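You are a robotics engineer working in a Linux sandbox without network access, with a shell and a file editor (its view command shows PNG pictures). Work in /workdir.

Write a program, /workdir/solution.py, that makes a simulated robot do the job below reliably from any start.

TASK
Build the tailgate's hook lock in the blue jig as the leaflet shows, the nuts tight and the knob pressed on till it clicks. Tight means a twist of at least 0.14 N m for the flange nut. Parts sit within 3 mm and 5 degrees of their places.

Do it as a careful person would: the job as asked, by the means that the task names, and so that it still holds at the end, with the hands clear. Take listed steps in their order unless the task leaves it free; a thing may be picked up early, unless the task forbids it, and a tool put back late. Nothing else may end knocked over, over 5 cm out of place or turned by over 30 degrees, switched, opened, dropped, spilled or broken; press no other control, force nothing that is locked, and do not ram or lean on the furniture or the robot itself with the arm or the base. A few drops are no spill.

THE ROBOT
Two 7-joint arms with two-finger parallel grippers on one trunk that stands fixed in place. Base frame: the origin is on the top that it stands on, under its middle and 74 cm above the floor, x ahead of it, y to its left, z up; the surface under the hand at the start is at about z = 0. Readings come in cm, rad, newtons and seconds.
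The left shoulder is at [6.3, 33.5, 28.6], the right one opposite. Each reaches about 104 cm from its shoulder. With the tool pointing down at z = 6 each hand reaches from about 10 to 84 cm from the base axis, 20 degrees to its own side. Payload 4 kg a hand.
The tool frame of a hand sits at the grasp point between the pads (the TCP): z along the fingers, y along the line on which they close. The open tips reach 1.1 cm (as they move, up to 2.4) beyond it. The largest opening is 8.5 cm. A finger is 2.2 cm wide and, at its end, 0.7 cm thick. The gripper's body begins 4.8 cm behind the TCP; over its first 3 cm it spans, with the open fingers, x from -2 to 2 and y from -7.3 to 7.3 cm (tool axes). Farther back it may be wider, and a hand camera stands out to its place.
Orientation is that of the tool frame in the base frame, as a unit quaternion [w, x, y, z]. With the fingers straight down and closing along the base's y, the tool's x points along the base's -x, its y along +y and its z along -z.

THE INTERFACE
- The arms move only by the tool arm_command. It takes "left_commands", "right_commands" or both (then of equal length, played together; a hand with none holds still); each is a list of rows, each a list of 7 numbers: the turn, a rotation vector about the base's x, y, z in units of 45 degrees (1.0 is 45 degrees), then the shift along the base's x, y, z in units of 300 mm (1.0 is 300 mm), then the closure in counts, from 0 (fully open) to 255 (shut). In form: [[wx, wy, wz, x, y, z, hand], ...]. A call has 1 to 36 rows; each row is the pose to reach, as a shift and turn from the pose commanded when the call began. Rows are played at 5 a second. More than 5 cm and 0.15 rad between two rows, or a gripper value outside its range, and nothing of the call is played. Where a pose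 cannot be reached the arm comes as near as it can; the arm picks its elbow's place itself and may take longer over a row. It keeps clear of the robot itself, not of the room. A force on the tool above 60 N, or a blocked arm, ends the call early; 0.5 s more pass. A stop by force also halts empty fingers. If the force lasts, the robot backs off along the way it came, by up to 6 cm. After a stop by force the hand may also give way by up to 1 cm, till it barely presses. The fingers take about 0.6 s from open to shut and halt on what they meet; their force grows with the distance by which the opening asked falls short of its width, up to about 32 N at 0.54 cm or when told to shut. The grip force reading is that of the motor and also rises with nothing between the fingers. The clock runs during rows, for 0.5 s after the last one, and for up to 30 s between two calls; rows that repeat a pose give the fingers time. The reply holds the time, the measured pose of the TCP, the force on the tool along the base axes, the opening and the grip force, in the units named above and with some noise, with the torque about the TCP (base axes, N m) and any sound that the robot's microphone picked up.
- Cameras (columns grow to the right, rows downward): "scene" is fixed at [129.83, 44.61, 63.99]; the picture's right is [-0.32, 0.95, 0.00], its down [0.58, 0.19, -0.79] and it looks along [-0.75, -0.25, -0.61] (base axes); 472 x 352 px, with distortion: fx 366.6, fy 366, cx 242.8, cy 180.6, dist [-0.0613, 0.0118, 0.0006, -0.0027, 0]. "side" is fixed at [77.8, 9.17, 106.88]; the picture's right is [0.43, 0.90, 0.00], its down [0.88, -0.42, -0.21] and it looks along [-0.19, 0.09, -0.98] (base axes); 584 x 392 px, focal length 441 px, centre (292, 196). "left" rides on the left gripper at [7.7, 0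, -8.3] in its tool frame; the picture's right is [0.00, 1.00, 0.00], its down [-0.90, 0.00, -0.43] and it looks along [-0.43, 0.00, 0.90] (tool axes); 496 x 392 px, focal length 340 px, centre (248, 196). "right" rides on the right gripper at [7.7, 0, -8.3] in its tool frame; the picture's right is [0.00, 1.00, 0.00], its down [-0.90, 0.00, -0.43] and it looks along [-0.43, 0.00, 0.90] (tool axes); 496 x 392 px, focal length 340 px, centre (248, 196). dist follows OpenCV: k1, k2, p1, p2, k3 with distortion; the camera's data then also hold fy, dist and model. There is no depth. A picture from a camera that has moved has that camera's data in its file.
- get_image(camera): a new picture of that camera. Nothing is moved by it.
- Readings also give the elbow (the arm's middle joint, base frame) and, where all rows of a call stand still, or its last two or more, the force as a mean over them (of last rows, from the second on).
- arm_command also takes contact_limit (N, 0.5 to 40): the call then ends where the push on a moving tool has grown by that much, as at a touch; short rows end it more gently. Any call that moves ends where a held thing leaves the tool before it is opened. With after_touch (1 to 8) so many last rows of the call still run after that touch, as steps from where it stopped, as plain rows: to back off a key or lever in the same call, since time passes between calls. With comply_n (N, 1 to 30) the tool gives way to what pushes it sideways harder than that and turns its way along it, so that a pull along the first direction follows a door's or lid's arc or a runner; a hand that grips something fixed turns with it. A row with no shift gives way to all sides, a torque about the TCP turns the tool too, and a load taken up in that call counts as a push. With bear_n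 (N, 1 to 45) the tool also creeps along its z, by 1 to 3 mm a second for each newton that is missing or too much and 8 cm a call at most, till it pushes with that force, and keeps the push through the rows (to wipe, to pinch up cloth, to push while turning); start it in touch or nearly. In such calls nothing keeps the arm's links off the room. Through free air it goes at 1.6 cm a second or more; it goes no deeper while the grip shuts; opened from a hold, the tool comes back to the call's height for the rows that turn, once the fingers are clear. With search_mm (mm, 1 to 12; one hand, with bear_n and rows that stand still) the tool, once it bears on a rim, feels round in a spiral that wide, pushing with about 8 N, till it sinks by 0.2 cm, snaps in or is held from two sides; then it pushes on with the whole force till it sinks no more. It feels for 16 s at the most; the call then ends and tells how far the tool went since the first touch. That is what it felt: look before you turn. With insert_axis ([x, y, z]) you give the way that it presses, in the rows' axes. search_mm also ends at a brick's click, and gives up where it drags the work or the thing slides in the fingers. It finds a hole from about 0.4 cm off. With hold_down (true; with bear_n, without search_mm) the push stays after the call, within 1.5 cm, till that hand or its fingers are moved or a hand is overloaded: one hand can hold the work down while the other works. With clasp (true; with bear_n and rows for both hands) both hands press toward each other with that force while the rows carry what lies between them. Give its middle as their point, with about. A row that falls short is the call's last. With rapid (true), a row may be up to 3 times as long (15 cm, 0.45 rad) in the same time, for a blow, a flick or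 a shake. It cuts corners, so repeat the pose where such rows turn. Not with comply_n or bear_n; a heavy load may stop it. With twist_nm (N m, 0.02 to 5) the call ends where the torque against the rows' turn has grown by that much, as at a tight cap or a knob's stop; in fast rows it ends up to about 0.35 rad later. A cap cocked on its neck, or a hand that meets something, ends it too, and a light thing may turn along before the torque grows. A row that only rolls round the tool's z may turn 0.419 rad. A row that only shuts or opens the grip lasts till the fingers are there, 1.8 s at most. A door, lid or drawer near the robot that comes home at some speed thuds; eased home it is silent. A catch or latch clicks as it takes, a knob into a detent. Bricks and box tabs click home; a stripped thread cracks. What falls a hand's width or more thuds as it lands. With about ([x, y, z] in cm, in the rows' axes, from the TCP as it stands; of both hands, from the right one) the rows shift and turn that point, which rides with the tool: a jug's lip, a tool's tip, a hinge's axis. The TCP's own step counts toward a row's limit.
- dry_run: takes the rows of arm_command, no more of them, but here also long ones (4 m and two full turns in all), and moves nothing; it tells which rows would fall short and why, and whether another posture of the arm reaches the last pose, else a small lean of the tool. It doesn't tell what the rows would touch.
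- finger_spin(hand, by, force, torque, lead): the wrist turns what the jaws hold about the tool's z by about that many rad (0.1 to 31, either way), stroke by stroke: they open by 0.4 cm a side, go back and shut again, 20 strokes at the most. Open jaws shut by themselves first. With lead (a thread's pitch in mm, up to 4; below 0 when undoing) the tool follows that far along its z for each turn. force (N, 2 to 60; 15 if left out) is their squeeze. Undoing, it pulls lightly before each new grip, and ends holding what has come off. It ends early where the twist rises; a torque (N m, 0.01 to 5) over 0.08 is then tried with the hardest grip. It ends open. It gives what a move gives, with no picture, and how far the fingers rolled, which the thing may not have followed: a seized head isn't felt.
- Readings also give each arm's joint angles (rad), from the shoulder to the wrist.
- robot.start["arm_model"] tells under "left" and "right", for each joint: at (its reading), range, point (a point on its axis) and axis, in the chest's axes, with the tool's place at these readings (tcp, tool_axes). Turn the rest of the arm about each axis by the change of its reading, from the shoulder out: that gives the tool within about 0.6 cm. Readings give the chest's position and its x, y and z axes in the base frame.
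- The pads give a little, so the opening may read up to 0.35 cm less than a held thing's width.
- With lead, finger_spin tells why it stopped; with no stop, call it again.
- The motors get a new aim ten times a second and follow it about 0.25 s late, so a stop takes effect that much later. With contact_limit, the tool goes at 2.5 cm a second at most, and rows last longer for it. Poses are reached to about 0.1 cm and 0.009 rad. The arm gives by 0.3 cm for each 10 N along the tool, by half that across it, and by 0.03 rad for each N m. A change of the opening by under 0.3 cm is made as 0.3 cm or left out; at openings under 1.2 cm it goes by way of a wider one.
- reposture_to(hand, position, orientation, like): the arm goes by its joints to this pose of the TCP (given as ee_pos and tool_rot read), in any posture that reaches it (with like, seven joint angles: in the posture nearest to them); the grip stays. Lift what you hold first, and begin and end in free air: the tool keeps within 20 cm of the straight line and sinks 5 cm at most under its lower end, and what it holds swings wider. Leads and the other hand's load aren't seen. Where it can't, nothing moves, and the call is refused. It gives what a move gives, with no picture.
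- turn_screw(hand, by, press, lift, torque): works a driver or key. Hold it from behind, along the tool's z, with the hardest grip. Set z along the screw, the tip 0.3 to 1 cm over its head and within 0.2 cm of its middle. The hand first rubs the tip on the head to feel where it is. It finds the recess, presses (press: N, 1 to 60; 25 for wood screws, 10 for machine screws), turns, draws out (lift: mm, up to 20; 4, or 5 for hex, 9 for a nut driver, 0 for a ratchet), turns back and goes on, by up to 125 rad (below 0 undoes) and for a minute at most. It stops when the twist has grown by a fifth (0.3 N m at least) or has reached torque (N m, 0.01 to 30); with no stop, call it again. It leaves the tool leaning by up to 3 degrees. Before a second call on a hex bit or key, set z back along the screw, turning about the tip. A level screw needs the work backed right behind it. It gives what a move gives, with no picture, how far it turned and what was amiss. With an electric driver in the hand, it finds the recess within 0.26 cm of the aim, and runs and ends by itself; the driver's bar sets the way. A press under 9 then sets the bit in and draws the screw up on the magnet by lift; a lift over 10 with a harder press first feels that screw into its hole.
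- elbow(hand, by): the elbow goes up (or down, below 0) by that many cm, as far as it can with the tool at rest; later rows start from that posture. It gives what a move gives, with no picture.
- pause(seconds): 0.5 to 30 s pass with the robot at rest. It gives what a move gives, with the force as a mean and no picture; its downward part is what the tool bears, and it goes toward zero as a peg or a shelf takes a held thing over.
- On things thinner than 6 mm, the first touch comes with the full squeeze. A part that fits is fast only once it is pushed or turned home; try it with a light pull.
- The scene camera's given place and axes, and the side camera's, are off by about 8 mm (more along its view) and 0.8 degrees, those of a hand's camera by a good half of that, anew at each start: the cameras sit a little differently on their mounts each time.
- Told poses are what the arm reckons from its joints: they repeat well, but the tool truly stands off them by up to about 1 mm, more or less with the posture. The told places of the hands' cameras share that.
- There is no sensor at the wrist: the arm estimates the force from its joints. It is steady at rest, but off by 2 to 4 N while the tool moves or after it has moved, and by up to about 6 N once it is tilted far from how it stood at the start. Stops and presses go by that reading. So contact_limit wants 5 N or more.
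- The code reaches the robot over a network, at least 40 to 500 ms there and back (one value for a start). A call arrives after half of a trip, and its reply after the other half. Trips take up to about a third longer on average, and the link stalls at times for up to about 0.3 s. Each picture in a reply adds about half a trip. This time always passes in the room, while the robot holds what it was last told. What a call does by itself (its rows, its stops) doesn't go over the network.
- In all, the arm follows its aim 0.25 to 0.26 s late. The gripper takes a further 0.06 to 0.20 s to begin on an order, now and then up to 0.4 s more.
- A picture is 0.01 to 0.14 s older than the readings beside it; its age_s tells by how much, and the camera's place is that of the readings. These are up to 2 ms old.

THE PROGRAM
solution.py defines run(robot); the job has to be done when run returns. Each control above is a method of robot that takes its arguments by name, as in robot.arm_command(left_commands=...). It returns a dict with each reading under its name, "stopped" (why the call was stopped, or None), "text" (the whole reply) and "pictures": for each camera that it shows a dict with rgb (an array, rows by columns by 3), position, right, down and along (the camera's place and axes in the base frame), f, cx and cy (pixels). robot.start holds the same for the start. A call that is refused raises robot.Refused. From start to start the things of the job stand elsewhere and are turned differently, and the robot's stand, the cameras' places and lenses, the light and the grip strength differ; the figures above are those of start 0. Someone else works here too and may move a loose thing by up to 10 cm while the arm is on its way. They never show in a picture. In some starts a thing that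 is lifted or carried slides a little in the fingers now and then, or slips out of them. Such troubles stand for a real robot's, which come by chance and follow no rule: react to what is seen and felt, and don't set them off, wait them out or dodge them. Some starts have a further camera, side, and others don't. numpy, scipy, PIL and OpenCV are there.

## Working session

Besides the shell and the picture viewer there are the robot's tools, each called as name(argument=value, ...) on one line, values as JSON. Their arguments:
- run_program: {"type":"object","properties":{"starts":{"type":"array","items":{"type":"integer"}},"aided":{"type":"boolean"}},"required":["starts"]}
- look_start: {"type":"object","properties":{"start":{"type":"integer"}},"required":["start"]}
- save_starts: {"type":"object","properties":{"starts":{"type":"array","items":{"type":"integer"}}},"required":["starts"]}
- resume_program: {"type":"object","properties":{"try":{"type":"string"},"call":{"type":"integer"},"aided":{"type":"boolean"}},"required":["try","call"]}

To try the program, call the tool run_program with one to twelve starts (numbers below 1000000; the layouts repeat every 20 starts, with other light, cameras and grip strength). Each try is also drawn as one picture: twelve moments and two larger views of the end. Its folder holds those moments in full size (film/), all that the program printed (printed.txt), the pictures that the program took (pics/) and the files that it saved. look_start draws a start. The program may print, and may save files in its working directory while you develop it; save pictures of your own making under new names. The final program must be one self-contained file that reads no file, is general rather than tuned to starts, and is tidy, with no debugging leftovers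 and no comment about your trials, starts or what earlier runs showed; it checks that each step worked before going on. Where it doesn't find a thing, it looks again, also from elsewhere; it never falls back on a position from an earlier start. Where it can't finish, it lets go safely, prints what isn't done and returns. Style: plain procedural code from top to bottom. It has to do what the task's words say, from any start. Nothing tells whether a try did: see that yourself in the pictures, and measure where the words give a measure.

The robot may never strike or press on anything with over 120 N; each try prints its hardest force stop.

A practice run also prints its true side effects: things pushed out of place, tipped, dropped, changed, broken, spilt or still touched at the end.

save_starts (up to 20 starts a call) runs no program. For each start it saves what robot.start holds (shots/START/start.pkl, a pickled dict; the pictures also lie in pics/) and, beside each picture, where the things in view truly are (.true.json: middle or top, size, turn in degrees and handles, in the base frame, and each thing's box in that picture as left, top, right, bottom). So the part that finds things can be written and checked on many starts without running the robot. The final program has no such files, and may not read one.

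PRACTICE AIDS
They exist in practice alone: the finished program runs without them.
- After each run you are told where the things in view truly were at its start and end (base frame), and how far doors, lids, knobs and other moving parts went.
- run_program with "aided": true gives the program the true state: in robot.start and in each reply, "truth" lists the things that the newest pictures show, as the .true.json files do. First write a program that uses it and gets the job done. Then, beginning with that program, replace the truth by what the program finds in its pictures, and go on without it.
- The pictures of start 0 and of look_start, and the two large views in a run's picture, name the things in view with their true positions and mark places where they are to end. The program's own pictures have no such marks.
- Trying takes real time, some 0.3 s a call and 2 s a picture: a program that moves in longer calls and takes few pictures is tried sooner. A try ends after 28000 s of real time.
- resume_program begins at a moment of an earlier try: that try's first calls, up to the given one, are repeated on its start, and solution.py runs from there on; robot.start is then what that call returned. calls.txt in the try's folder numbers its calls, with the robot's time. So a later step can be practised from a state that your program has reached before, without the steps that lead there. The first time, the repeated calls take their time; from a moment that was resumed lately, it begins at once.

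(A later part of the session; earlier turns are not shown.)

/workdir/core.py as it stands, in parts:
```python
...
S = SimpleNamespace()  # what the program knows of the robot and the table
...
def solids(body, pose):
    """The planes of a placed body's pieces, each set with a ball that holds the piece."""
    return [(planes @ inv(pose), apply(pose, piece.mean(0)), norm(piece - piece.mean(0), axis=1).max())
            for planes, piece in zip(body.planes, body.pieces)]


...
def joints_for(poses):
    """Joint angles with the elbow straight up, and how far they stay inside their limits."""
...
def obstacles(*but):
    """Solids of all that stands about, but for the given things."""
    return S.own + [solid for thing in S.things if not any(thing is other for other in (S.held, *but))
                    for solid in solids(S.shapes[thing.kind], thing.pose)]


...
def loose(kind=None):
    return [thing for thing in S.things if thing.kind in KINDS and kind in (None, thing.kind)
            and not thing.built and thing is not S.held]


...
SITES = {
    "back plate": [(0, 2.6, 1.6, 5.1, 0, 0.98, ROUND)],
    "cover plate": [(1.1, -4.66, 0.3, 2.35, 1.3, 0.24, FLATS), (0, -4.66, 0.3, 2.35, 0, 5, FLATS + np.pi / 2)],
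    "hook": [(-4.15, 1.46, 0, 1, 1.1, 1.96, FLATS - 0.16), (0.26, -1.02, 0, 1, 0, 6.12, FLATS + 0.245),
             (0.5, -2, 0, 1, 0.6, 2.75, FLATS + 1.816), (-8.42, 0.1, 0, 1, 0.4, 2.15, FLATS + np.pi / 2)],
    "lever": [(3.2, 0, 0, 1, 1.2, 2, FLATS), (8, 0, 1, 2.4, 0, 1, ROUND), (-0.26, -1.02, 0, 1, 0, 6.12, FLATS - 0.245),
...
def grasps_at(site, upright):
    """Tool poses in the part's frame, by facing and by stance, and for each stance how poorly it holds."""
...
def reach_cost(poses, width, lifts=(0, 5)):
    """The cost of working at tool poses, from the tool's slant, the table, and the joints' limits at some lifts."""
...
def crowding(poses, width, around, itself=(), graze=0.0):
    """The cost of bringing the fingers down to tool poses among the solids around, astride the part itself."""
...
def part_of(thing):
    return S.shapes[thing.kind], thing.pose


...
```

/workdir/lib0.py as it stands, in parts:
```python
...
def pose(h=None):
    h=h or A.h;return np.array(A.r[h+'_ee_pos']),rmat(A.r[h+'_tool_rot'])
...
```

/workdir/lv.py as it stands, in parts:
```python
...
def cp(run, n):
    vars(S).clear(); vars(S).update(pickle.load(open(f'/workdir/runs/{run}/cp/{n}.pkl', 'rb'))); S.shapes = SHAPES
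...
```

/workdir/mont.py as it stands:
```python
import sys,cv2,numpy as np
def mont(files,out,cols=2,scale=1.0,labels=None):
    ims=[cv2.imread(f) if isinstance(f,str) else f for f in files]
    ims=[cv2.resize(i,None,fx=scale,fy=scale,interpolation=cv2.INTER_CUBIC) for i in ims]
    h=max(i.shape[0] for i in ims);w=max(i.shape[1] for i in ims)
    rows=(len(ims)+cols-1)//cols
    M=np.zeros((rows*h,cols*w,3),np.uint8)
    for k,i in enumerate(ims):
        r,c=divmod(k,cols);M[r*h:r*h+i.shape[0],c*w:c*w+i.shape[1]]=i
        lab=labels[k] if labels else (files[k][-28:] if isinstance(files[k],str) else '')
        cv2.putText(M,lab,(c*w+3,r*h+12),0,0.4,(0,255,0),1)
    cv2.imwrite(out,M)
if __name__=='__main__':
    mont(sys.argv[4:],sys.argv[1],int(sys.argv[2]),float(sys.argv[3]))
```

```bash
cd /workdir && cat src/h_handle.py src/i_build.py
```

```text
# ---------------------------------------------------------------- Picking up and putting down

def note(*words):
    pass


def part_of(thing):
    return S.shapes[thing.kind], thing.pose


def can_stand_at(poses, gap=1.0):
    return (joints_for(poses)[1] > 0.05) & (free_room(poses) > gap)


def close_views(thing, grasp):
    """Two pictures of a thing from either side, with the hand held as for the grasp."""
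    middle, views = middle_of(thing), []
    back = 6 + 0.7 * max(0, norm(apply(inv(grasp) @ thing.pose, S.shapes[thing.kind].corners), axis=1).max() - 4)
    blockers = obstacles(thing)
    nearer = np.sign(apply(inv(grasp), tool()[:3, 3])[1]) or 1
    for side in (nearer, -nearer):
        poses = np.array([raised(grasp @ frame((x, side * y, -back - more)), up) for y in (3.5, 2, 0.5)
                          for more, up in ((0, 0), (0, 2), (3, 0), (-3, 3), (3, 3)) for x in (0, -2.5, 2.5)])
        poses = [pose for pose in poses[can_stand_at(poses)]
                 if not hidden(middle[None], (pose @ S.mount)[:3, 3], blockers)[0]]
        if poses and travel(poses[0]):
            views.append(snap())
        else:
            views += look_at(middle, back + 14, grasp, views, thing)
    return views


def review(views, middle, target):
    """Brings the known things round a point up to date: some may have been moved."""
    for thing in loose():
        showing = views_of(middle_of(thing), views)
        if norm(middle_of(thing) - middle) < 14 and (len(showing) > 1 or (showing and thing is target)):
            match = refit(thing, showing, obstacles(thing), 0.1 if len(showing) > 1 else 0.01)
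            note("review", thing.kind, match, thing.pose[:3, 3], thing is target)
            if match < 0.5:
                forget(thing)
    take_stock(views, middle, (18, 18) if S.lost else (12, 12))


def is_known(thing):
    return any(thing is other for other in S.things)


def check_grip(view, fresh=False):
    """Measures how the held part sits in the fingers, and tells whether it could.

    One picture hardly tells a small part's height from its place along the pads. So the height is trusted while
    the grip is fresh, and later the place is, since a part slides downward.
    """
    body, pose, blockers = S.shapes[S.held.kind], view.tool @ S.grip, obstacles()
    closing = view.tool[:3, 1]
    level = unit(np.cross(closing, UP))
    pivot = frame(apply(view.tool, (0, 0, tip_at(view.opening) - 0.7)), np.c_[level, closing, np.cross(level, closing)])
    long = np.ptp(body.corners, axis=0).max() > 5
    slack = ((0.05, 0.05, 0.05, 0.02, 0.02, 0.02) if long else
             (0.1, 0.05, 0.006, 0.001, 0.003, 0.001) if fresh else (0.012, 0.03, 0.2, 0.001, 0.003, 0.001))
    guesses = [(0, slide, 0.05 * slide) for slide in ((0,) if fresh else (0, 0.3, 0.6, 0.9))]
    guesses += [(tilt, slide, 0.08 if long else 0.3) for slide in (0, 0.4) for tilt in (-0.1, 0.1, -0.2, 0.2, -0.35, 0.35)]
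    match, best = 0, pose
    for tilt, slide, doubt in guesses:
        if match + doubt < 0.85:
            start = raised(pivot @ frame(turn=about(1, tilt)) @ inv(pivot) @ pose, -slide)
            wide = np.maximum(slack, (0.1, 0, 0.1, 0, 0.05, 0)) if tilt else slack
            start = fit([(body, start)], [view], pivot, wide, blockers, (8, 5, 3, 2, 1.5)) @ start
            score = support(body, start, [view], blockers) - doubt
            if score > match:
                match, best = score, start
    note("grip", S.held.kind, match, change(inv(pivot) @ pose, inv(pivot) @ best), view.opening)
    if match > 0.3:
        S.grip = inv(view.tool) @ best
    return match > 0.3


def over(thing, pose, gap):
    """A tool pose raised till the finger tips are a gap over a thing, or have left it well behind."""
    top = apply(thing.pose, S.shapes[thing.kind].corners)[:, 2].max()
    return raised(pose, np.clip(top + gap - lowest(pose[None], hand_balls(opening())[:50])[0], 1.5, 5))


def let_go():
    """Opens the fingers, and draws them up and off the part."""
    thing, S.held = S.held, None
    thing.pose = tool() @ S.grip
    set_fingers(ajar(S.width))
    glide(over(thing, tool(), 1.2), 1.5)


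def draw_in(distance):
    """Slides the held part over the table towards the shoulder, by the freest way."""
    start, inward = tool(), unit((shoulder() - tool()[:3, 3]) * (1, 1, 0))
    ends = [frame(about(2, aside) @ inward * distance / np.cos(aside)) @ start for aside in (0, -0.3, 0.3, -0.6, 0.6, -0.9, 0.9)]
    gaps = [clearance(np.linspace(start, end, 6)[1:], moving_balls(), obstacles(), 0.7).min() for end in ends]
    return glide(ends[np.argmax(gaps)], 0.5, contact_limit=15)


def lift_off():
    """Lifts the held part clear; a load too heavy for the stretched arm is drawn nearer first."""
    for _ in range(6):
        start = tool()
        if shoulder_load(start, weight_of(S.held)) < 33.1:
            height = next((up for up in (4, 5, 6, 7) if free_room(raised(start, up)[None])[0] > 0.5), 4)
            if glide(raised(start, height), 0.6) or "blocked" not in (S.reply["stopped"] or ""):
                return
            glide(start, 0.4, contact_limit=10)
        draw_in(2)


def close_on(thing, plan):
    """Brings the open fingers down on a thing and shuts them; tells whether they hold it."""
    grasp = thing.pose @ plan.hold
    above = over(thing, grasp, 0.8)
    if not travel(above):
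        return False
    still = support(*part_of(thing), [snap()], obstacles(thing))
    note("still", still)
    if still < 0.3:
        return False
    if glide(grasp, 0.4, contact_limit=9) and norm(change(tool(), grasp)[:3]) < 0.25:
        S.grip = inv(tool()) @ thing.pose
        S.grip[1, 3] = inv(plan.hold)[1, 3]
        set_fingers(0)
        if max(0.4 * plan.width, plan.width - 0.5) < opening() < plan.width + 0.3:
            return True
        set_fingers(ajar(plan.width))
    glide(above, 1.5)
    return False


def pick(thing, goal):
    """Picks a thing up and gives the plan by which it is held; None where that fails."""
    plan, before = choose_grasp(thing, goal), thing.pose
    if plan is None:
        review(view_round(middle_of(thing), 22, 2), middle_of(thing), thing)
    else:
        set_fingers(ajar(plan.width))
        review(close_views(thing, thing.pose @ plan.hold), middle_of(thing), thing)
    if not is_known(thing):
        return None
    step, itself = change(before, thing.pose), solids(*part_of(thing))
    if (plan is None or norm(step[:3]) > 0.5 or norm(step[3:]) > 0.15
            or np.isinf(crowding((thing.pose @ plan.hold)[None], plan.width, obstacles(thing), itself)[0])):
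        plan = choose_grasp(thing, goal)
    if plan is None:
        thing.failed.append(np.zeros((4, 4)))
        return None
    set_fingers(ajar(plan.width))
    note("plan", thing.kind, plan.cost, plan.final, (thing.pose @ plan.hold)[:3, 3], np.degrees(np.arcsin((thing.pose @ plan.hold)[2, 0])))
    if not close_on(thing, plan):
        thing.failed.append(thing.pose @ plan.hold)
        return None
    S.held, S.width = thing, plan.width
    check_grip(snap(), True)
    lift_off()
    check_grip(snap())
    return plan


def height_over(goal):
    return (tool() @ S.grip)[2, 3] - goal[2, 3]


def lower(goal, tight=(), spiral=2):
    """Lowers the held part to its goal, slowly at the tight heights, and feels for the way where it sticks."""
    for _ in range(len(tight) + 2):
        heights, down = [], height_over(goal)
        while down > -0.05:
            down = max(-0.05, down - (0.08 if any(-0.3 < down - level < 0.5 for level in (*tight, 0)) else 0.3))
            heights.append(down)
        for first in range(0, len(heights), 36):
            steps = [change(S.aim, raised(goal, down) @ inv(S.grip)) for down in heights[first:first + 36]]
            if not play(steps, contact_limit=6):
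                break
        stuck = height_over(goal)
        if stuck < 0.2 or not tight:
            return
        note("stuck", stuck)
        play(np.zeros((2, 6)), bear_n=9, search_mm=spiral, insert_axis=[0, 0, -1])
        if not 0.2 < height_over(goal) < stuck - 0.25:
            return
        goal = frame((*(tool() @ S.grip)[:2, 3], goal[2, 3]), goal[:3, :3])


def set_down(rest, goal):
    """Puts the held part on a free spot of the table, at rest as given; tells whether it could."""
    for _ in range(4):
        place = spare_place(rest, goal)
        if place is None:
            return False
        if travel(raised(place, 3) @ inv(S.grip)):
            measured = check_grip(snap())
            glide(raised(place, 2.5) @ inv(S.grip))
            lower(place)
            note("down", height_over(place), place[:3, 3])
            if height_over(place) < 0.45 or not measured:
                S.held.failed = []
                let_go()
                return True
            glide(raised(tool(), 3))
        S.shunned.append(place[:3, 3])
    return False


# ---------------------------------------------------------------- The leaflet's steps

# Each part, the step whose part it goes on, its place there, and the heights over that place at which it threads on.
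STEPS = [
    ("back plate", None, NEST[:3, 3], (0.5,)),
    ("buffer", 0, (*STUDS[2], 0.25), (5.2, 3.3)),
    ("bush", 0, (*STUDS[0], 0.25), (5.2, 3.3)),
    ("bush", 0, (*STUDS[1], 0.25), (5.2, 3.3)),
    ("washer", 2, (0, 0, 0), (5.2, 3.3)),
    ("washer", 3, (0, 0, 0), (5.2, 3.3)),
    ("lever", 3, (0, 0, 0.4), (4.8, 2.9)),
    ("hook", 2, (0, 0, 0.4), (4.8, 2.9, 1.8)),
    ("link bar", 0, (0, TAILS[0][1], 1.65), (0,)),
    ("link pin", 8, (-3.4, 0, -0.9), (1.7, 0.9)),
    ("link pin", 8, (3.4, 0, -0.9), (1.7, 0.9)),
    ("collar", 2, (0, 0, 1.4), (3.8, 1.9)),
    ("collar", 3, (0, 0, 1.4), (3.8, 1.9)),
    ("cover plate", 0, (0, 0, 3.55), (1.9,)),
    ("nut", 0, (*STUDS[0], 3.8), (1.7,)),
    ("nut", 0, (*STUDS[1], 3.8), (1.7,)),
    ("nut", 0, (*STUDS[2], 3.8), (1.7,)),
    ("safety pin", 13, (*PIN_HOLE, -3.55), (3.8, 1.65, 0.25)),
    ("knob", 6, (8, 0, 1), (1.8,)),
]

# How far over their places some parts are let go, spun or pressed.
SHORT = {"washer": 0.3, "nut": 0.95, "knob": 0.5}
PITCH, TIGHT = 0.15, 0.25  # of the nuts' thread, and their twist in N m
NUT_GRIP = 2.75  # the TCP's height over a nut's foot


def goal_of(number):
    """Where a step's part is to go, from how the parts under it sit."""
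    kind, base, place, _ = STEPS[number]
    yaw = yaw_of(S.jig.pose if base is None or kind in ("hook", "lever") else S.built[0].pose)
    spot = apply(S.jig.pose if base is None else S.built[base].pose, place)
    if kind == "link bar":
        ends = np.array([apply(S.built[7].pose, (0.8, -3.2, 1)), apply(S.built[6].pose, (-0.8, -3.2, 1))])
        spot, yaw = ends.mean(0), np.arctan2(*(ends[1] - ends[0])[1::-1])
    return flat(*spot, yaw)


def find_lock(views):
    """Fits the jig and all that is built to the views, and then the lock alone, which has some play in the jig."""
    if S.held is not None:
        views = [SimpleNamespace(**{**vars(view), "blockers": view.blockers + solids(S.shapes[S.held.kind], view.tool @ S.grip)})
                 for view in views]
    for things, slack in (([S.jig, *S.built], (0.1, 0.1, 0.03, 1e-4, 1e-4, 0.002)), (S.built, (0.05, 0.05, 1e-4, 1e-4, 1e-4, 0.005))):
        if things:
            motion = fit([part_of(thing) for thing in things], views, S.jig.pose, slack, obstacles(*things))
            note("lock", change(S.jig.pose, motion @ S.jig.pose))
            for thing in things:
                thing.pose = motion @ thing.pose


def settle(thing, views):
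    """Measures how a part has come to sit in the lock; tells whether it is there."""
    blockers, pivot = obstacles(thing), flat(*thing.pose[:3, 3], yaw_of(thing.pose))
    starts = [thing.pose @ flat(0, 0, 0, yaw) for yaw in (np.arange(5) * np.pi / 15 if thing.kind == "nut" else [0])]
    fits = [fit([(S.shapes[thing.kind], start)], views, pivot, (0.05, 0.05, 0.002, 1e-4, 1e-4, 0.02), blockers) @ start
            for start in starts]
    matches = [support(S.shapes[thing.kind], pose, views, blockers) for pose in fits]
    note("settle", thing.kind, max(matches), change(thing.pose, fits[np.argmax(matches)]))
    thing.pose = fits[np.argmax(matches)]
    return max(matches) > 0.3


def line_up(number, plan):
    """Brings the held part just over its place, and measures both; gives its goal, or None."""
    lift, views = STEPS[number][3][0] + 0.8, []
    for height in (lift + 4, lift):
        if not travel(raised(goal_of(number) @ plan.spin, height) @ inv(S.grip)):
            return None
        views.append(snap())
        if not check_grip(views[-1]):
            return None
        find_lock(views)
    goal = goal_of(number) @ plan.spin
    askew = norm(change(inv(plan.hold), S.grip)[3:]) > 0.1
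    if askew and np.isinf(crowding((raised(goal, SHORT.get(S.held.kind, 0)) @ inv(S.grip))[None], S.width, obstacles())[0]):
        return None
    return goal if glide(raised(goal, lift) @ inv(S.grip)) else None


def run_down_nut(goal):
    """Spins the held nut from the start of its thread till it is tight; tells whether it went all the way."""
    thing, S.held, rolled = S.held, None, 0
    start = frame((*tool()[:2, 3], goal[2, 3] + SHORT["nut"] + NUT_GRIP), tool()[:3, :3])
    for _ in range(6):
        level = start[2, 3] - min(rolled * PITCH / (2 * np.pi), SHORT["nut"])
        if tool()[2, 3] > level + 0.25:
            set_fingers(ajar(S.width))
            glide(frame((*start[:2, 3], level), tool()[:3, :3]), 0.1, contact_limit=6)
        take(S.robot.finger_spin(hand=S.hand, by=25, lead=10 * PITCH, torque=TIGHT))
        S.closure = counts(opening())
        rolled += float(S.reply["text"].split("fingers rolled:")[1].split()[0])
        if S.reply["stopped"]:
            break
    note("rolled", rolled, S.reply["stopped"])
    tight = "torque asked" in (S.reply["stopped"] or "") and rolled * PITCH / (2 * np.pi) > SHORT["nut"] - 0.35
    thing.pose = goal
    glide(over(thing, tool(), 1.2), 1.5)
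    return tight


def press_on_knob(goal):
    """Presses the held knob on, harder each time, till it clicks; tells whether it did."""
    for force in (12, 18, 24, 30):
        if not S.clicked:
            play(np.zeros((6, 6)), bear_n=force, insert_axis=[0, 0, -1])
            note("pressed", force, height_over(goal), S.clicked)
    glide(raised(tool(), 0.03 * reading("ft_force")[2]), 0.1)
    return S.clicked


def build_in(number, plan):
    """Takes the held part to its place and fits it there; tells whether it went home."""
    thing, short = S.held, SHORT.get(S.held.kind, 0)
    for spiral in (2, 3, 4):
        goal = line_up(number, plan)
        if goal is None:
            return False
        above, S.clicked = tool(), False
        lower(raised(goal, short), list(np.subtract(STEPS[number][3], short)), spiral)
        check_grip(snap())
        note("seat", change(raised(goal, short), tool() @ S.grip), reading("ft_force"))
        if height_over(goal) < short + 0.3 and (thing.kind != "knob" or press_on_knob(goal)):
            break
        glide(above, 0.3, contact_limit=15)
    else:
        return False
    if thing.kind == "nut":
        done = run_down_nut(goal)
    else:
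        let_go()
        thing.pose, done = goal, True
    views = [snap()]
    find_lock(views)
    if not (settle(thing, views) and done):
        forget(thing)
        return False
    return True


def is_home(thing, goal):
    """Whether a loose part has fallen right into its place."""
    if thing.kind in ("nut", "knob") or norm(thing.pose[:3, 3] - goal[:3, 3]) > 0.25:
        return False
    return thing.pose[2, 2] > 0.998 and (KINDS[thing.kind][2] == 0 or abs(thing.pose[:2, 0] @ goal[:2, 1]) < 0.04)


def bother(thing):
    """How much trouble a loose part promises; one that lies on the jig has to go first."""
    away = abs(norm((thing.pose[:3, 3] - shoulder())[:2]) - 48) / 50
    return len(thing.failed) + (thing.match < 0.8) + away - 3 * (overlap(thing, S.jig) > 0.3)


def try_step(number):
    """Makes one try at a step; gives the part if it is then built in."""
    kind, goal = STEPS[number][0], goal_of(number)
    thing = min(loose(kind), key=bother)
    if is_home(thing, goal):
        return thing
    goal = raised(goal, 0.3 * (kind == "washer"))
    plan = pick(thing, goal)
    if plan is not None and plan.final and build_in(number, plan):
        return thing
    if S.held is not None:
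        set_down(table_rests(kind)[0] @ plan.spin if plan.final else plan.goal, goal)
    return None


def do_step(number):
    """Tries a step till its part is built in, and looks for parts that go astray; tells whether that worked."""
    kind = STEPS[number][0]
    for _ in range(12):
        search_lost()
        if not loose(kind) and not search_table(kind):
            return False
        try:
            thing = try_step(number)
        except Slipped:
            note("SLIPPED", S.held.kind, (tool() @ S.grip)[:3, 3])
            thing, S.held.pose = None, tool() @ S.grip
            forget(S.held)
            S.held = None
            glide(raised(tool(), max(0, S.table + 14 - tool()[2, 3])))
        if thing is not None:
            thing.built = True
            S.built.append(thing)
            return True
        if S.held is not None:
            return False
    return False
```

```bash
cd /workdir && cat dev.py x_run.py build.py ed.py lg.sh nt.sh t.py lv.py; ls runs | tail -30
```

```text
import pickle, time, copy, os, traceback, glob
np.set_printoptions(precision=3, suppress=True, linewidth=200)
def log(*a):
    with open('log.txt', 'a') as f: print(*a, file=f)
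def note(*a): log('   #', *[round(float(x), 3) if isinstance(x, (float, np.floating)) else x for x in a])
def short(t):
    import re
    t = re.sub(r' \((left|right) hand\)', '', t).replace('the force on the tool changed by as much as was asked', 'TOUCH'); return re.sub('; the commanded pose.*', '', t)[:300]
class Spy:
    def __init__(s, robot, n=0): s.r = robot; s.start = robot.start; s.Refused = robot.Refused; s.n = n
    def __getattr__(s, name):
        def call(**kw):
            s.n += 1
            try: r = getattr(s.r, name)(**kw)
            except s.Refused as e:
                s.n -= 1; log(s.n, name, 'REFUSED', str(e)[:200], np.array(kw.get('position', 0)), np.array(kw.get('like', 0)), S.reply[S.hand + '_joint angles']); raise
            h = getattr(S, 'hand', 'left')
            if name == 'get_image': log(s.n, 'image', kw['camera']); s.truth = r.get('truth'); return r
            rows = kw.get(h + '_commands'); opt = {k: v for k, v in kw.items() if 'commands' not in k and k not in ('hand', 'orientation', 'like', 'position')}
            d = f"{len(rows)}r d={np.array(rows[-1][3:6]) * 30} w={np.array(rows[-1][:3]) * np.pi / 4} g={rows[-1][6]}" if rows else ''
            if h + '_ee_pos' in r:
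                extra = [l for l in r['text'].split('\n') if l.strip() and not l.startswith(('left_', 'right_', 't:', 'chest', 'left joints', 'right joints', 'stop'))]
                log(s.n, f"t={r['t']}", name[:6], d, opt or '', '->', r[h + '_ee_pos'], 'F', r[h + '_ft_force'], 'T', r[h + '_torque'], 'op', r[h + '_opening'], r[h + '_gripper_force'], short(r['stopped'] or ''), '|', ' / '.join(extra)[:400])
            return r
        return call
def state():
    d = {k: v for k, v in vars(S).items() if k not in ('robot', 'shapes', 'reply')}
    d['reply'] = {k: v for k, v in S.reply.items() if k not in ('pictures', 'truth')}; return d
def checkpoint(tag):
    os.makedirs('cp', exist_ok=True); pickle.dump(state(), open(f'cp/{S.robot.n}.pkl', 'wb')); log('CHECKPOINT', S.robot.n, tag)
def restore(robot, run, n):
    vars(S).clear(); vars(S).update(pickle.load(open(f'/workdir/runs/{run}/cp/{n}.pkl', 'rb'))); S.shapes = make_shapes(); S.robot = Spy(robot, n); S.aim = getattr(S, 'aim', tool())
_make_view, _snap = make_view, snap
def make_view(picture):
    global LAST; LAST = picture; return _make_view(picture)
def snap():
    v = _snap(); os.makedirs('views', exist_ok=True)
    pickle.dump(({k: x for k, x in LAST.items() if k != 'rgb'}, cv2.imencode('.png', LAST['rgb'])[1], v.opening, state()), open(f'views/{S.robot.n}.pkl', 'wb')); return v
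def moment(q, load=0.0):
    up, fo = np.sin(q[..., 1]), np.sin(q[..., 1] + q[..., 3]); T = pose_at(q); out = unit((T[..., :3, 3] - WRIST * T[..., :3, 2] - shoulder()) * (1, 1, 0))
    ha = (T[..., :3, 2] * out).sum(-1)
    return 9.81 * (2.05 * up + .97 * fo + .31 * ha) + load * (.4208 * up + .3143 * fo + .31 * ha)
def wide_grip(view):
    body, pose = S.shapes[S.held.kind], view.tool @ S.grip; pivot = view.tool @ frame((0, 0, tip_at(view.opening) - 0.9)); best = []
    for a in (0, -.1, .1, -.2, .2, -.3, .3):
        for b in (0, -.1, .1):
            p = pivot @ frame(turn=rot([b, a, 0])) @ inv(pivot) @ pose
            p = fit([(body, p)], [view], pivot, (.05, .05, .05, .05, .05, .05), reaches=(12, 8, 5, 3, 2, 1.5)) @ p; best.append((support(body, p, [view]), p))
    m, p = max(best, key=lambda x: x[0]); return m, change(np.eye(4), inv(pivot) @ p @ inv(pose) @ pivot)
def tru(word): return [(t['name'], t.get('centre')) for t in getattr(S.robot, 'truth', None) or [] if word in t['name']]
def run(robot):
    set_up(Spy(robot)); print(survey(), len(loose()))
    try:
        for number in range(len(S.built), 19):
            checkpoint(f'step {number} {STEPS[number][0]}')
            if not do_step(number): print('failed', number); break
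    except Exception: traceback.print_exc(); log(traceback.format_exc())
    checkpoint('end'); print(len(S.built), S.reply['t'], time.process_time())
    if S.held is None: travel(S.home)
import sys,glob
src=''.join(open(f).read() for f in sorted(glob.glob('/workdir/src/[a-y]_*.py')))
open('/workdir/core.py','w').write(src)
for f in sys.argv[1:]: src+='\n\n'+open(f).read()
open('/workdir/solution.py','w').write(src)
def sub(f, a, b):
    f = '/workdir/' + (f if f.endswith('.py') else [g for g in __import__('glob').glob('src/' + f + '_*.py', root_dir='/workdir')][0])
    s = open(f).read(); assert s.count(a) == 1, (f, s.count(a), a); open(f, 'w').write(s.replace(a, b))
def redef(f, text):
    """replace a top-level def by name"""
    import re
    f = '/workdir/' + [g for g in __import__('glob').glob('src/' + f + '_*.py', root_dir='/workdir')][0]
    name = re.match(r'def (\w+)', text.strip()).group(1); s = open(f).read()
    m = re.search(r'^def ' + name + r'\(.*?(?=\n\n\n|\n*\Z)', s, re.S | re.M); assert m, name
    open(f, 'w').write(s[:m.start()] + text.strip() + s[m.end():])
#!/bin/bash
# lg.sh run from to
awk -v a=${2:-0} -v b=${3:-99999} '{ if ($1 ~ /^[0-9]+$/) n=$1; if (n>=a && n<=b) print }' /workdir/runs/$1/log.txt | grep -v ' image ' | sed -e 's/ w=\[[^]]*\]//; s/ T \[[^]]*\]//; s/ arm_co//; s/ | $//; s/  */ /g; s/contact_limit/cl/; s/ (right hand)//; s/ (left hand)//; s/the force on the tool changed.*/TOUCH/' | cut -c1-${4:-260}
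#!/bin/bash
# nt.sh run [pattern-from] : only notes and stops
sed -n "/${2:-step 0}/,/${3:-CHECKPOINT.*end}/p" /workdir/runs/$1/log.txt | awk '{ if ($1 ~ /^[0-9]+$/) n=$1 } /^CHECK/{print; next} /REFUSED|out of reach|blocked|left the|click|thud|crack|Trace|Error/{s=$0; sub(/.*op [0-9.]+ [0-9.]+/,"",s); print n, "!", substr(s,1,150); next} /^   #/ && !/# lock/ && !/review.*False/{s=$0; gsub(/ +/," ",s); print n, substr(s,4,170)}'
exec(open('sv.py').read())
import sys, os
def world(n):
    f = f'v/world{n}.pkl'
    V = load(n); S.lost=[]; S.shunned=[]
    for t in S.things: t.failed=[]
    if not os.path.exists(f):
        take_stock(V, *table_side()); pickle.dump([(t.kind, t.pose) for t in loose()], open(f, 'wb'))
    else:
        for k, p in pickle.load(open(f, 'rb')): new_thing(k, p)
    return V
def fake(T):
    S.reply = {f'{S.hand}_ee_pos': T[:3, 3], f'{S.hand}_tool_rot': np.roll(Rotation.from_matrix(T[:3, :3]).as_quat(), 1), f'{S.hand}_joint angles': joints_for(T)[0], f'{S.hand}_opening': 2}
def stage(th, g, out):
    for k in range(4):
        t1 = time.time(); p = choose_grasp(th, g); m = middle_of(th)
        if p is None: out.append(f"NONE {th.kind}[{m[0]:.0f},{m[1]:.0f}]"); return
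        if p.cost > 5 or not p.final or k:
            out.append(f"{'' if p.final else 'S:'}{th.kind if not k else '>'}[{m[0]:.0f},{m[1]:.0f}] c{p.cost:.1f} l{np.degrees(np.arcsin((th.pose @ p.hold)[2, 0])):.0f}" + (f" w{p.width}" if p.width != SITES[th.kind][0][5] else ''))
        if p.final: break
        S.held = th; S.width = p.width; S.grip = inv(p.hold); fake(raised(th.pose @ p.hold, 4))
        sp = spare_place(p.goal, g); S.held = None
        if sp is None: out[-1] += ' NOSPOT'; return
        th.pose = sp
        if time.time() - t1 > 15: out.append(f"slow {time.time() - t1:.0f}")
if __name__ == '__main__':
  for n in map(int, sys.argv[1:]):
    world(n); t0 = time.time(); out = []
    S.built = []
    for k, (kind, *_) in enumerate(STEPS):
        goal = goal_of(k); g = raised(goal, .3 if kind == 'washer' else 0)
        th = loose(kind)[0]; stage(th, g, out)
        th.pose = goal; th.built = True; S.built.append(th)
    print(n, f"{time.time() - t0:.0f}s", ' | '.join(out), flush=True)
exec(open('/workdir/sv.py').read())
def view_at(run, n):
    pic, png, op, st = pickle.load(open(f'/workdir/runs/{run}/views/{n}.pkl', 'rb')); vars(S).clear(); vars(S).update(st); S.shapes = SHAPES
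    v = make_view({**pic, 'rgb': cv2.imdecode(png, 1)}); v.told, v.opening, v.wood = v.camera, op, S.wood; v.truth = pic.get('truth'); return placed(v)
def cp(run, n):
    vars(S).clear(); vars(S).update(pickle.load(open(f'/workdir/runs/{run}/cp/{n}.pkl', 'rb'))); S.shapes = SHAPES
def show(run, n, s=2, gain=1.3, crop=None, lines=True):
    v = view_at(run, n); ms = [(t.kind, t.pose if t is not S.held else v.tool @ S.grip) for t in S.things if t.kind != 'leaflet']
    bl = [x for k, p in ms for x in solids(S.shapes[k], p)]
    return draw(v, ms if lines else [], s, crop, gain, bl)
def nums(run): return sorted(int(f.split('/')[-1][:-4]) for f in glob.glob(f'/workdir/runs/{run}/views/*.pkl'))
if __name__ == '__main__' and len(__import__('sys').argv) > 2:
    import sys
    run = sys.argv[1]; ns = [int(x) for x in sys.argv[2:]]
    ns = nums(run)[ns[0]:] if ns[0] < 0 else ns
    mont([show(run, n, 2 if len(ns) < 5 else 1) for n in ns], '/workdir/v/a.png', 2 if len(ns) < 5 else 4, 1, [str(n) for n in ns])
009_start18
009_start6
009_start7
009_start8
009_start9
010_start12
010_start6
011_start12
012_start6
013_start12
014_start6
015_start12
016_start12
016_start8
017_start12
018_start12
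019_start8
020_start8
021_start0
021_start1
021_start12
021_start4
021_start8
021_start9
022_start0
022_start1
022_start12
022_start4
022_start8
022_start9
```

```bash
cd /workdir && head -20 runs/022_start1/log.txt | cut -c1-420; cat runs/022_start1/calls.txt | head -12; cat sv.py; ls runs/022_start1; cat runs/022_start1/printed.txt
```

```text
1 t=5.1 arm_co 5r d=[ 0.    0.   12.29] w=[0. 0. 0.] g=0  -> [54.26, 0.9, 41.67] F [0.9, -1.8, 0.5] T [0.25, -0.07, 0.09] op 8.53 0.1  | left hand out of reach, approached as far as the arm can: row 5 (row 5: joint 6 at its end (1 is at the shoulder); short by 1.3 cm and 0.0 rad)
2 t=8.6 repost   -> [40.44, -16.23, 11.7] F [0.3, -0.3, -0.4] T [-0.34, -0.06, 0.15] op 8.53 0.1  | 
3 image right
4 t=13.0 repost   -> [60.24, -19.96, 17.91] F [0.5, -0.3, 0.4] T [-0.42, 0.03, 0.01] op 8.53 0.1  | 
5 image right
6 t=15.6 arm_co 8r d=[-4.599  5.375 -8.733] w=[-0.32  -0.307  0.774] g=0  -> [55.65, -14.53, 9.17] F [-0.3, -1.0, -1.0] T [-0.17, -0.14, 0.31] op 8.53 0.1  | 
7 image right
8 t=21.0 repost   -> [46.76, -17.03, 26.21] F [0.3, -0.7, -1.1] T [-0.08, -0.08, 0.1] op 8.53 0.1  | 
9 image right
10 t=23.3 arm_co 6r d=[ -0.544   2.919 -12.557] w=[-0.221  0.564  0.003] g=0  -> [46.2, -14.14, 13.57] F [1.4, -0.8, 0.2] T [-0.36, 0.01, 0.14] op 8.53 0.1  | 
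11 image right
12 t=29.9 repost   -> [39.58, -18.24, 9.44] F [1.5, -1.5, -0.3] T [-0.04, 0.31, 0.25] op 8.53 0.1  | 
13 image right
14 t=33.8 repost   -> [51.41, -20.43, 19.84] F [1.7, 0.1, -0.8] T [-0.2, 0.17, 0.09] op 8.53 0.2  | 
15 image right
16 t=36.4 arm_co 8r d=[ 6.863  4.695 -8.159] w=[-0.322 -0.306  0.776] g=0  -> [58.34, -15.76, 11.63] F [0.4, -0.5, -0.5] T [-0.45, -0.07, 0.16] op 8.53 0.1  | 
17 image right
18 t=42.9 repost   -> [86.34, -35.71, 19.38] F [1.6, -1.7, -0.9] T [0.04, 0.11, 0.31] op 8.53 0.1  | 
19 image right
20 t=44.8 arm_co 4r d=[-6.199  9.675  0.076] w=[-0.001  0.004  0.262] g=0  -> [80.09, -26.05, 19.6] F [1.0, -2.1, 1.0] T [0.1, 0.18, 0.5] op 8.53 0.1  | 
1 5.1 s arm_command
2 8.6 s reposture_to
3 8.8 s get_image
4 13.0 s reposture_to
5 13.2 s get_image
6 15.6 s arm_command
7 15.9 s get_image
8 21.0 s reposture_to
9 21.3 s get_image
10 23.3 s arm_command
11 23.5 s get_image
12 29.9 s reposture_to
exec(open('/workdir/core.py').read())
import pickle, glob, json, time
from mont import mont
np.set_printoptions(precision=3, suppress=True, linewidth=200)
SHAPES = make_shapes()
def unslim(d):
    v = SimpleNamespace(**d); v.image = d['rgb'].astype(np.float32) / 2; v.rgb = np.clip(v.image, 0, 255).astype(np.uint8); return v
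def load(n):
    f = sorted(glob.glob(f'/workdir/runs/00[789]_start{n}/survey.pkl') + glob.glob(f'/workdir/runs/*_start{n}/survey.pkl'))[-1]
    st, vs = pickle.load(open(f, 'rb')); vars(S).clear(); vars(S).update(st); S.shapes = SHAPES
    return [placed(unslim(d)) for d in vs]
def draw(v, ms, s=2, crop=None, gain=1.5, bl=()):
    im = cv2.resize(cv2.convertScaleAbs(np.clip(v.image, 0, 255).astype(np.uint8)[..., ::-1], alpha=gain), None, fx=s, fy=s, interpolation=cv2.INTER_CUBIC)
    for m, T in ms:
        P, _ = outline(S.shapes[m] if isinstance(m, str) else m, T, v, bl)
        for u in (project(v, P) + .5) * s - .5: cv2.circle(im, (int(u[0] * 8), int(u[1] * 8)), 4, (255, 0, 255), -1, cv2.LINE_AA, 3)
    if crop is not None:
        u = project(v, np.array(crop[0], float)); w = crop[1]; x, y = int(np.clip(u[0] - w, 0, 496 - 2 * w)), int(np.clip(u[1] - w, 0, 392 - 2 * w)); im = im[y * s:(y + 2 * w) * s, x * s:(x + 2 * w) * s]
    return im
NAMES = {'back plate': 'back plate', 'lock hook': 'hook', 'lock lever': 'lever', 'link bar': 'link bar', 'pivot bush': 'bush', 'thrust washer': 'washer', 'spacer collar': 'collar', 'link pin': 'link pin', 'rubber buffer': 'buffer', 'cover plate': 'cover plate', 'safety pin': 'safety pin', 'flange nut': 'nut'}
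def truths(n):
    out = {}
    for f in glob.glob(f'/workdir/shots/{n % 20}/pics/*.true.json'):
        for t in json.load(open(f))['things']:
            if t['name'] in NAMES: out[tuple(t['centre'])] = (NAMES[t['name']], t)
    return list(out.values())
calls.txt
cp
film
film.png
log.txt
pics
printed.txt
solution.py
views
True 21
failed 16
16 2062.8 237.419097065
```

View /workdir/start0/pics/000_scene.png

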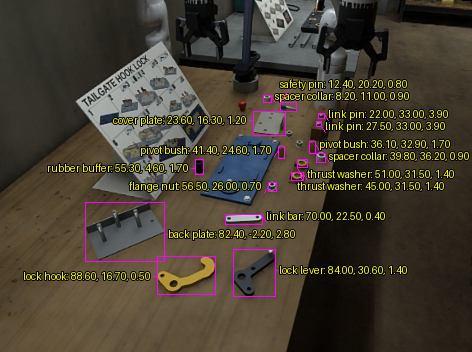

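```bash
cd /workdir && grep -h -B6 -A12 "heard" runs/022_start12/log.txt | grep -v image | cut -c1-300 | head -40; grep -h "SLIPPED" runs/02[12]*/log.txt; grep -c . runs/022*/log.txt; grep -h -o "heard.*" runs/02*/log.txt | sort | uniq -c
```

```text
521 t=1444.6 arm_co 19r d=[ 0.005 -0.004 -2.143] w=[-0.     0.     0.001] g=254 {'contact_limit': 6} -> [61.14, -15.61, 7.09] F [-0.8, 0.9, -1.2] T [-0.06, -0.12, 0.02] op 2.92 37.0  | 
   # grip knob 0.983 [ 0.001 -0.001  0.003 -0.    -0.    -0.   ] 2.92
   # seat [-0.051 -0.012 -0.028  0.002 -0.001 -0.003] [-0.8  0.9 -1.2]
523 t=1446.7 arm_co 6r d=[0. 0. 0.] w=[0. 0. 0.] g=254 {'bear_n': 12, 'insert_axis': [0, 0, -1]} -> [61.21, -15.57, 6.87] F [-5.9, -0.9, 11.5] T [-0.18, -0.23, -0.01] op 2.92 37.1  | 
   # pressed 12 0.259 False
524 t=1448.5 arm_co 6r d=[0. 0. 0.] w=[0. 0. 0.] g=254 {'bear_n': 18, 'insert_axis': [0, 0, -1]} -> [61.23, -15.54, 6.78] F [-8.2, -2.5, 17.9] T [-0.08, -0.35, 0.06] op 2.92 36.3  | heard: snap
   # pressed 18 0.176 False
525 t=1450.3 arm_co 6r d=[0. 0. 0.] w=[0. 0. 0.] g=254 {'bear_n': 24, 'insert_axis': [0, 0, -1]} -> [61.23, -15.54, 6.77] F [-8.9, -3.1, 24.0] T [-0.12, -0.38, 0.06] op 2.92 36.5  | 
   # pressed 24 0.17 False
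526 t=1452.2 arm_co 6r d=[0. 0. 0.] w=[0. 0. 0.] g=254 {'bear_n': 30, 'insert_axis': [0, 0, -1]} -> [61.24, -15.54, 6.75] F [-11.5, -3.2, 28.2] T [-0.08, -0.52, 0.07] op 2.92 36.9  | 
   # pressed 30 0.156 False
527 t=1454.6 arm_co 9r d=[0.    0.    0.846] w=[0. 0. 0.] g=254  -> [61.25, -15.53, 6.76] F [-6.3, -2.3, 15.4] T [0.01, -0.52, 0.04] op 2.92 37.3  | 
528 t=1457.0 arm_co 9r d=[-0.07 -0.05  2.44] w=[-0.002  0.016  0.001] g=254 {'contact_limit': 15} -> [61.04, -15.62, 7.8] F [-4.3, -0.7, -11.1] T [0.06, -0.35, 0.08] op 2.92 36.8  | 
529 t=1458.1 arm_co 2r d=[0.155 0.025 5.42 ] w=[ 0.001 -0.015 -0.005] g=254  -> [60.34, -15.74, 12.56] F [-16.9, 0.2, -14.9] T [0.04, 0.11, -0.06] op 2.92 36.8  | 
530 t=1460.6 arm_co 2r d=[0.    0.    4.425] w=[0. 0. 0.] g=254  -> [59.27, -15.68, 15.73] F [-32.1, -1.7, -25.9] T [0.2, 0.45, 0.11] op 2.92 37.0  | 
531 t=1465.9 repost   -> [47.76, -1.96, 8.56] F [16.6, 29.7, 2.8] T [0.48, -0.49, -0.17] op 1.89 36.8  | 
   # grip knob 0.473 [ 0.     0.004 -0.144  0.    -0.    -0.   ] 1.89
   # SLIPPED bush [40.47  28.251  5.919]
   # SLIPPED washer [ 54.519 -31.051   3.948]
   # SLIPPED nut [ 69.954 -20.859   6.87 ]
   # SLIPPED nut [ 52.48  -14.536  10.25 ]
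   # SLIPPED nut [ 45.416 -14.428   9.577]
   # SLIPPED nut [ 45.275 -14.351   9.872]
   # SLIPPED knob [46.746  0.338  4.857]
   # SLIPPED safety pin [36.478 18.386 15.042]
runs/022_start0/log.txt:460
runs/022_start1/log.txt:1398
runs/022_start12/log.txt:1059
runs/022_start4/log.txt:1008
runs/022_start8/log.txt:867
runs/022_start9/log.txt:850
      1 heard: snap
```

```bash
cd /workdir && cat > e.py <<'E'
exec(open('lv.py').read())
import os
run='022_start0'; n=sorted(int(f[:-4]) for f in os.listdir(f'runs/{run}/cp'))[-1]; cp(run,n)
th=loose('hook')[0]; th.failed=[]; print(th.pose, S.table)
for site in SITES['hook']:
    holds,poor=grasps_at(site,True); picks=th.pose@holds
    m=joints_for(picks)[1]; rc=reach_cost(picks,site[5]); 
    ok=np.isfinite(rc); print(site[:2], holds.shape, (m>.06).sum(), ok.sum(), m.max())
    if ok.any():
        c=crowding(picks[ok],site[5],obstacles(th),solids(*part_of(th))); print(np.isfinite(c).sum())
    lean=np.degrees(np.arcsin(picks[...,2,0])); print(sorted(set(lean[m>.06].round())), sorted(set(lean[np.isfinite(reach_cost(picks,site[5],()))].round())))
E
python e.py
```

```text
[[ 0.754  0.656  0.    98.946]
 [-0.656  0.754 -0.    15.415]
 [-0.     0.     1.     0.038]
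 [ 0.     0.     0.     1.   ]] -0.015819981597138506
(-4.15, 1.46) (2, 158, 4, 4) 0 0 -0.13544902220059404
[] [np.float64(-56.0), np.float64(-48.0), np.float64(-32.0), np.float64(-24.0), np.float64(-16.0), np.float64(-8.0), np.float64(-0.0), np.float64(8.0), np.float64(16.0), np.float64(24.0), np.float64(32.0), np.float64(48.0), np.float64(56.0)]
(0.26, -1.02) (2, 190, 4, 4) 76 16 0.7647081492435698
0
[np.float64(-64.0), np.float64(-56.0), np.float64(-48.0), np.float64(48.0), np.float64(56.0), np.float64(64.0)] [np.float64(-64.0), np.float64(-56.0), np.float64(-48.0), np.float64(-40.0), np.float64(-32.0), np.float64(-24.0), np.float64(-16.0), np.float64(-8.0), np.float64(-0.0), np.float64(8.0), np.float64(16.0), np.float64(24.0), np.float64(32.0), np.float64(40.0), np.float64(48.0), np.float64(56.0), np.float64(64.0)]
(0.5, -2) (2, 166, 4, 4) 0 0 -2.9992057689452545
[] [np.float64(-64.0), np.float64(-56.0), np.float64(-48.0), np.float64(-40.0), np.float64(-32.0), np.float64(-24.0), np.float64(-16.0), np.float64(-8.0), np.float64(0.0), np.float64(8.0), np.float64(16.0), np.float64(24.0), np.float64(32.0), np.float64(40.0), np.float64(48.0), np.float64(56.0), np.float64(64.0)]
(-8.42, 0.1) (2, 176, 4, 4) 0 0 -0.6092331546810428
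[] [np.float64(-64.0), np.float64(-56.0), np.float64(-48.0), np.float64(-40.0), np.float64(-32.0), np.float64(-24.0), np.float64(-16.0), np.float64(-8.0), np.float64(0.0), np.float64(8.0), np.float64(16.0), np.float64(24.0), np.float64(32.0), np.float64(40.0), np.float64(48.0), np.float64(56.0), np.float64(64.0)]
```

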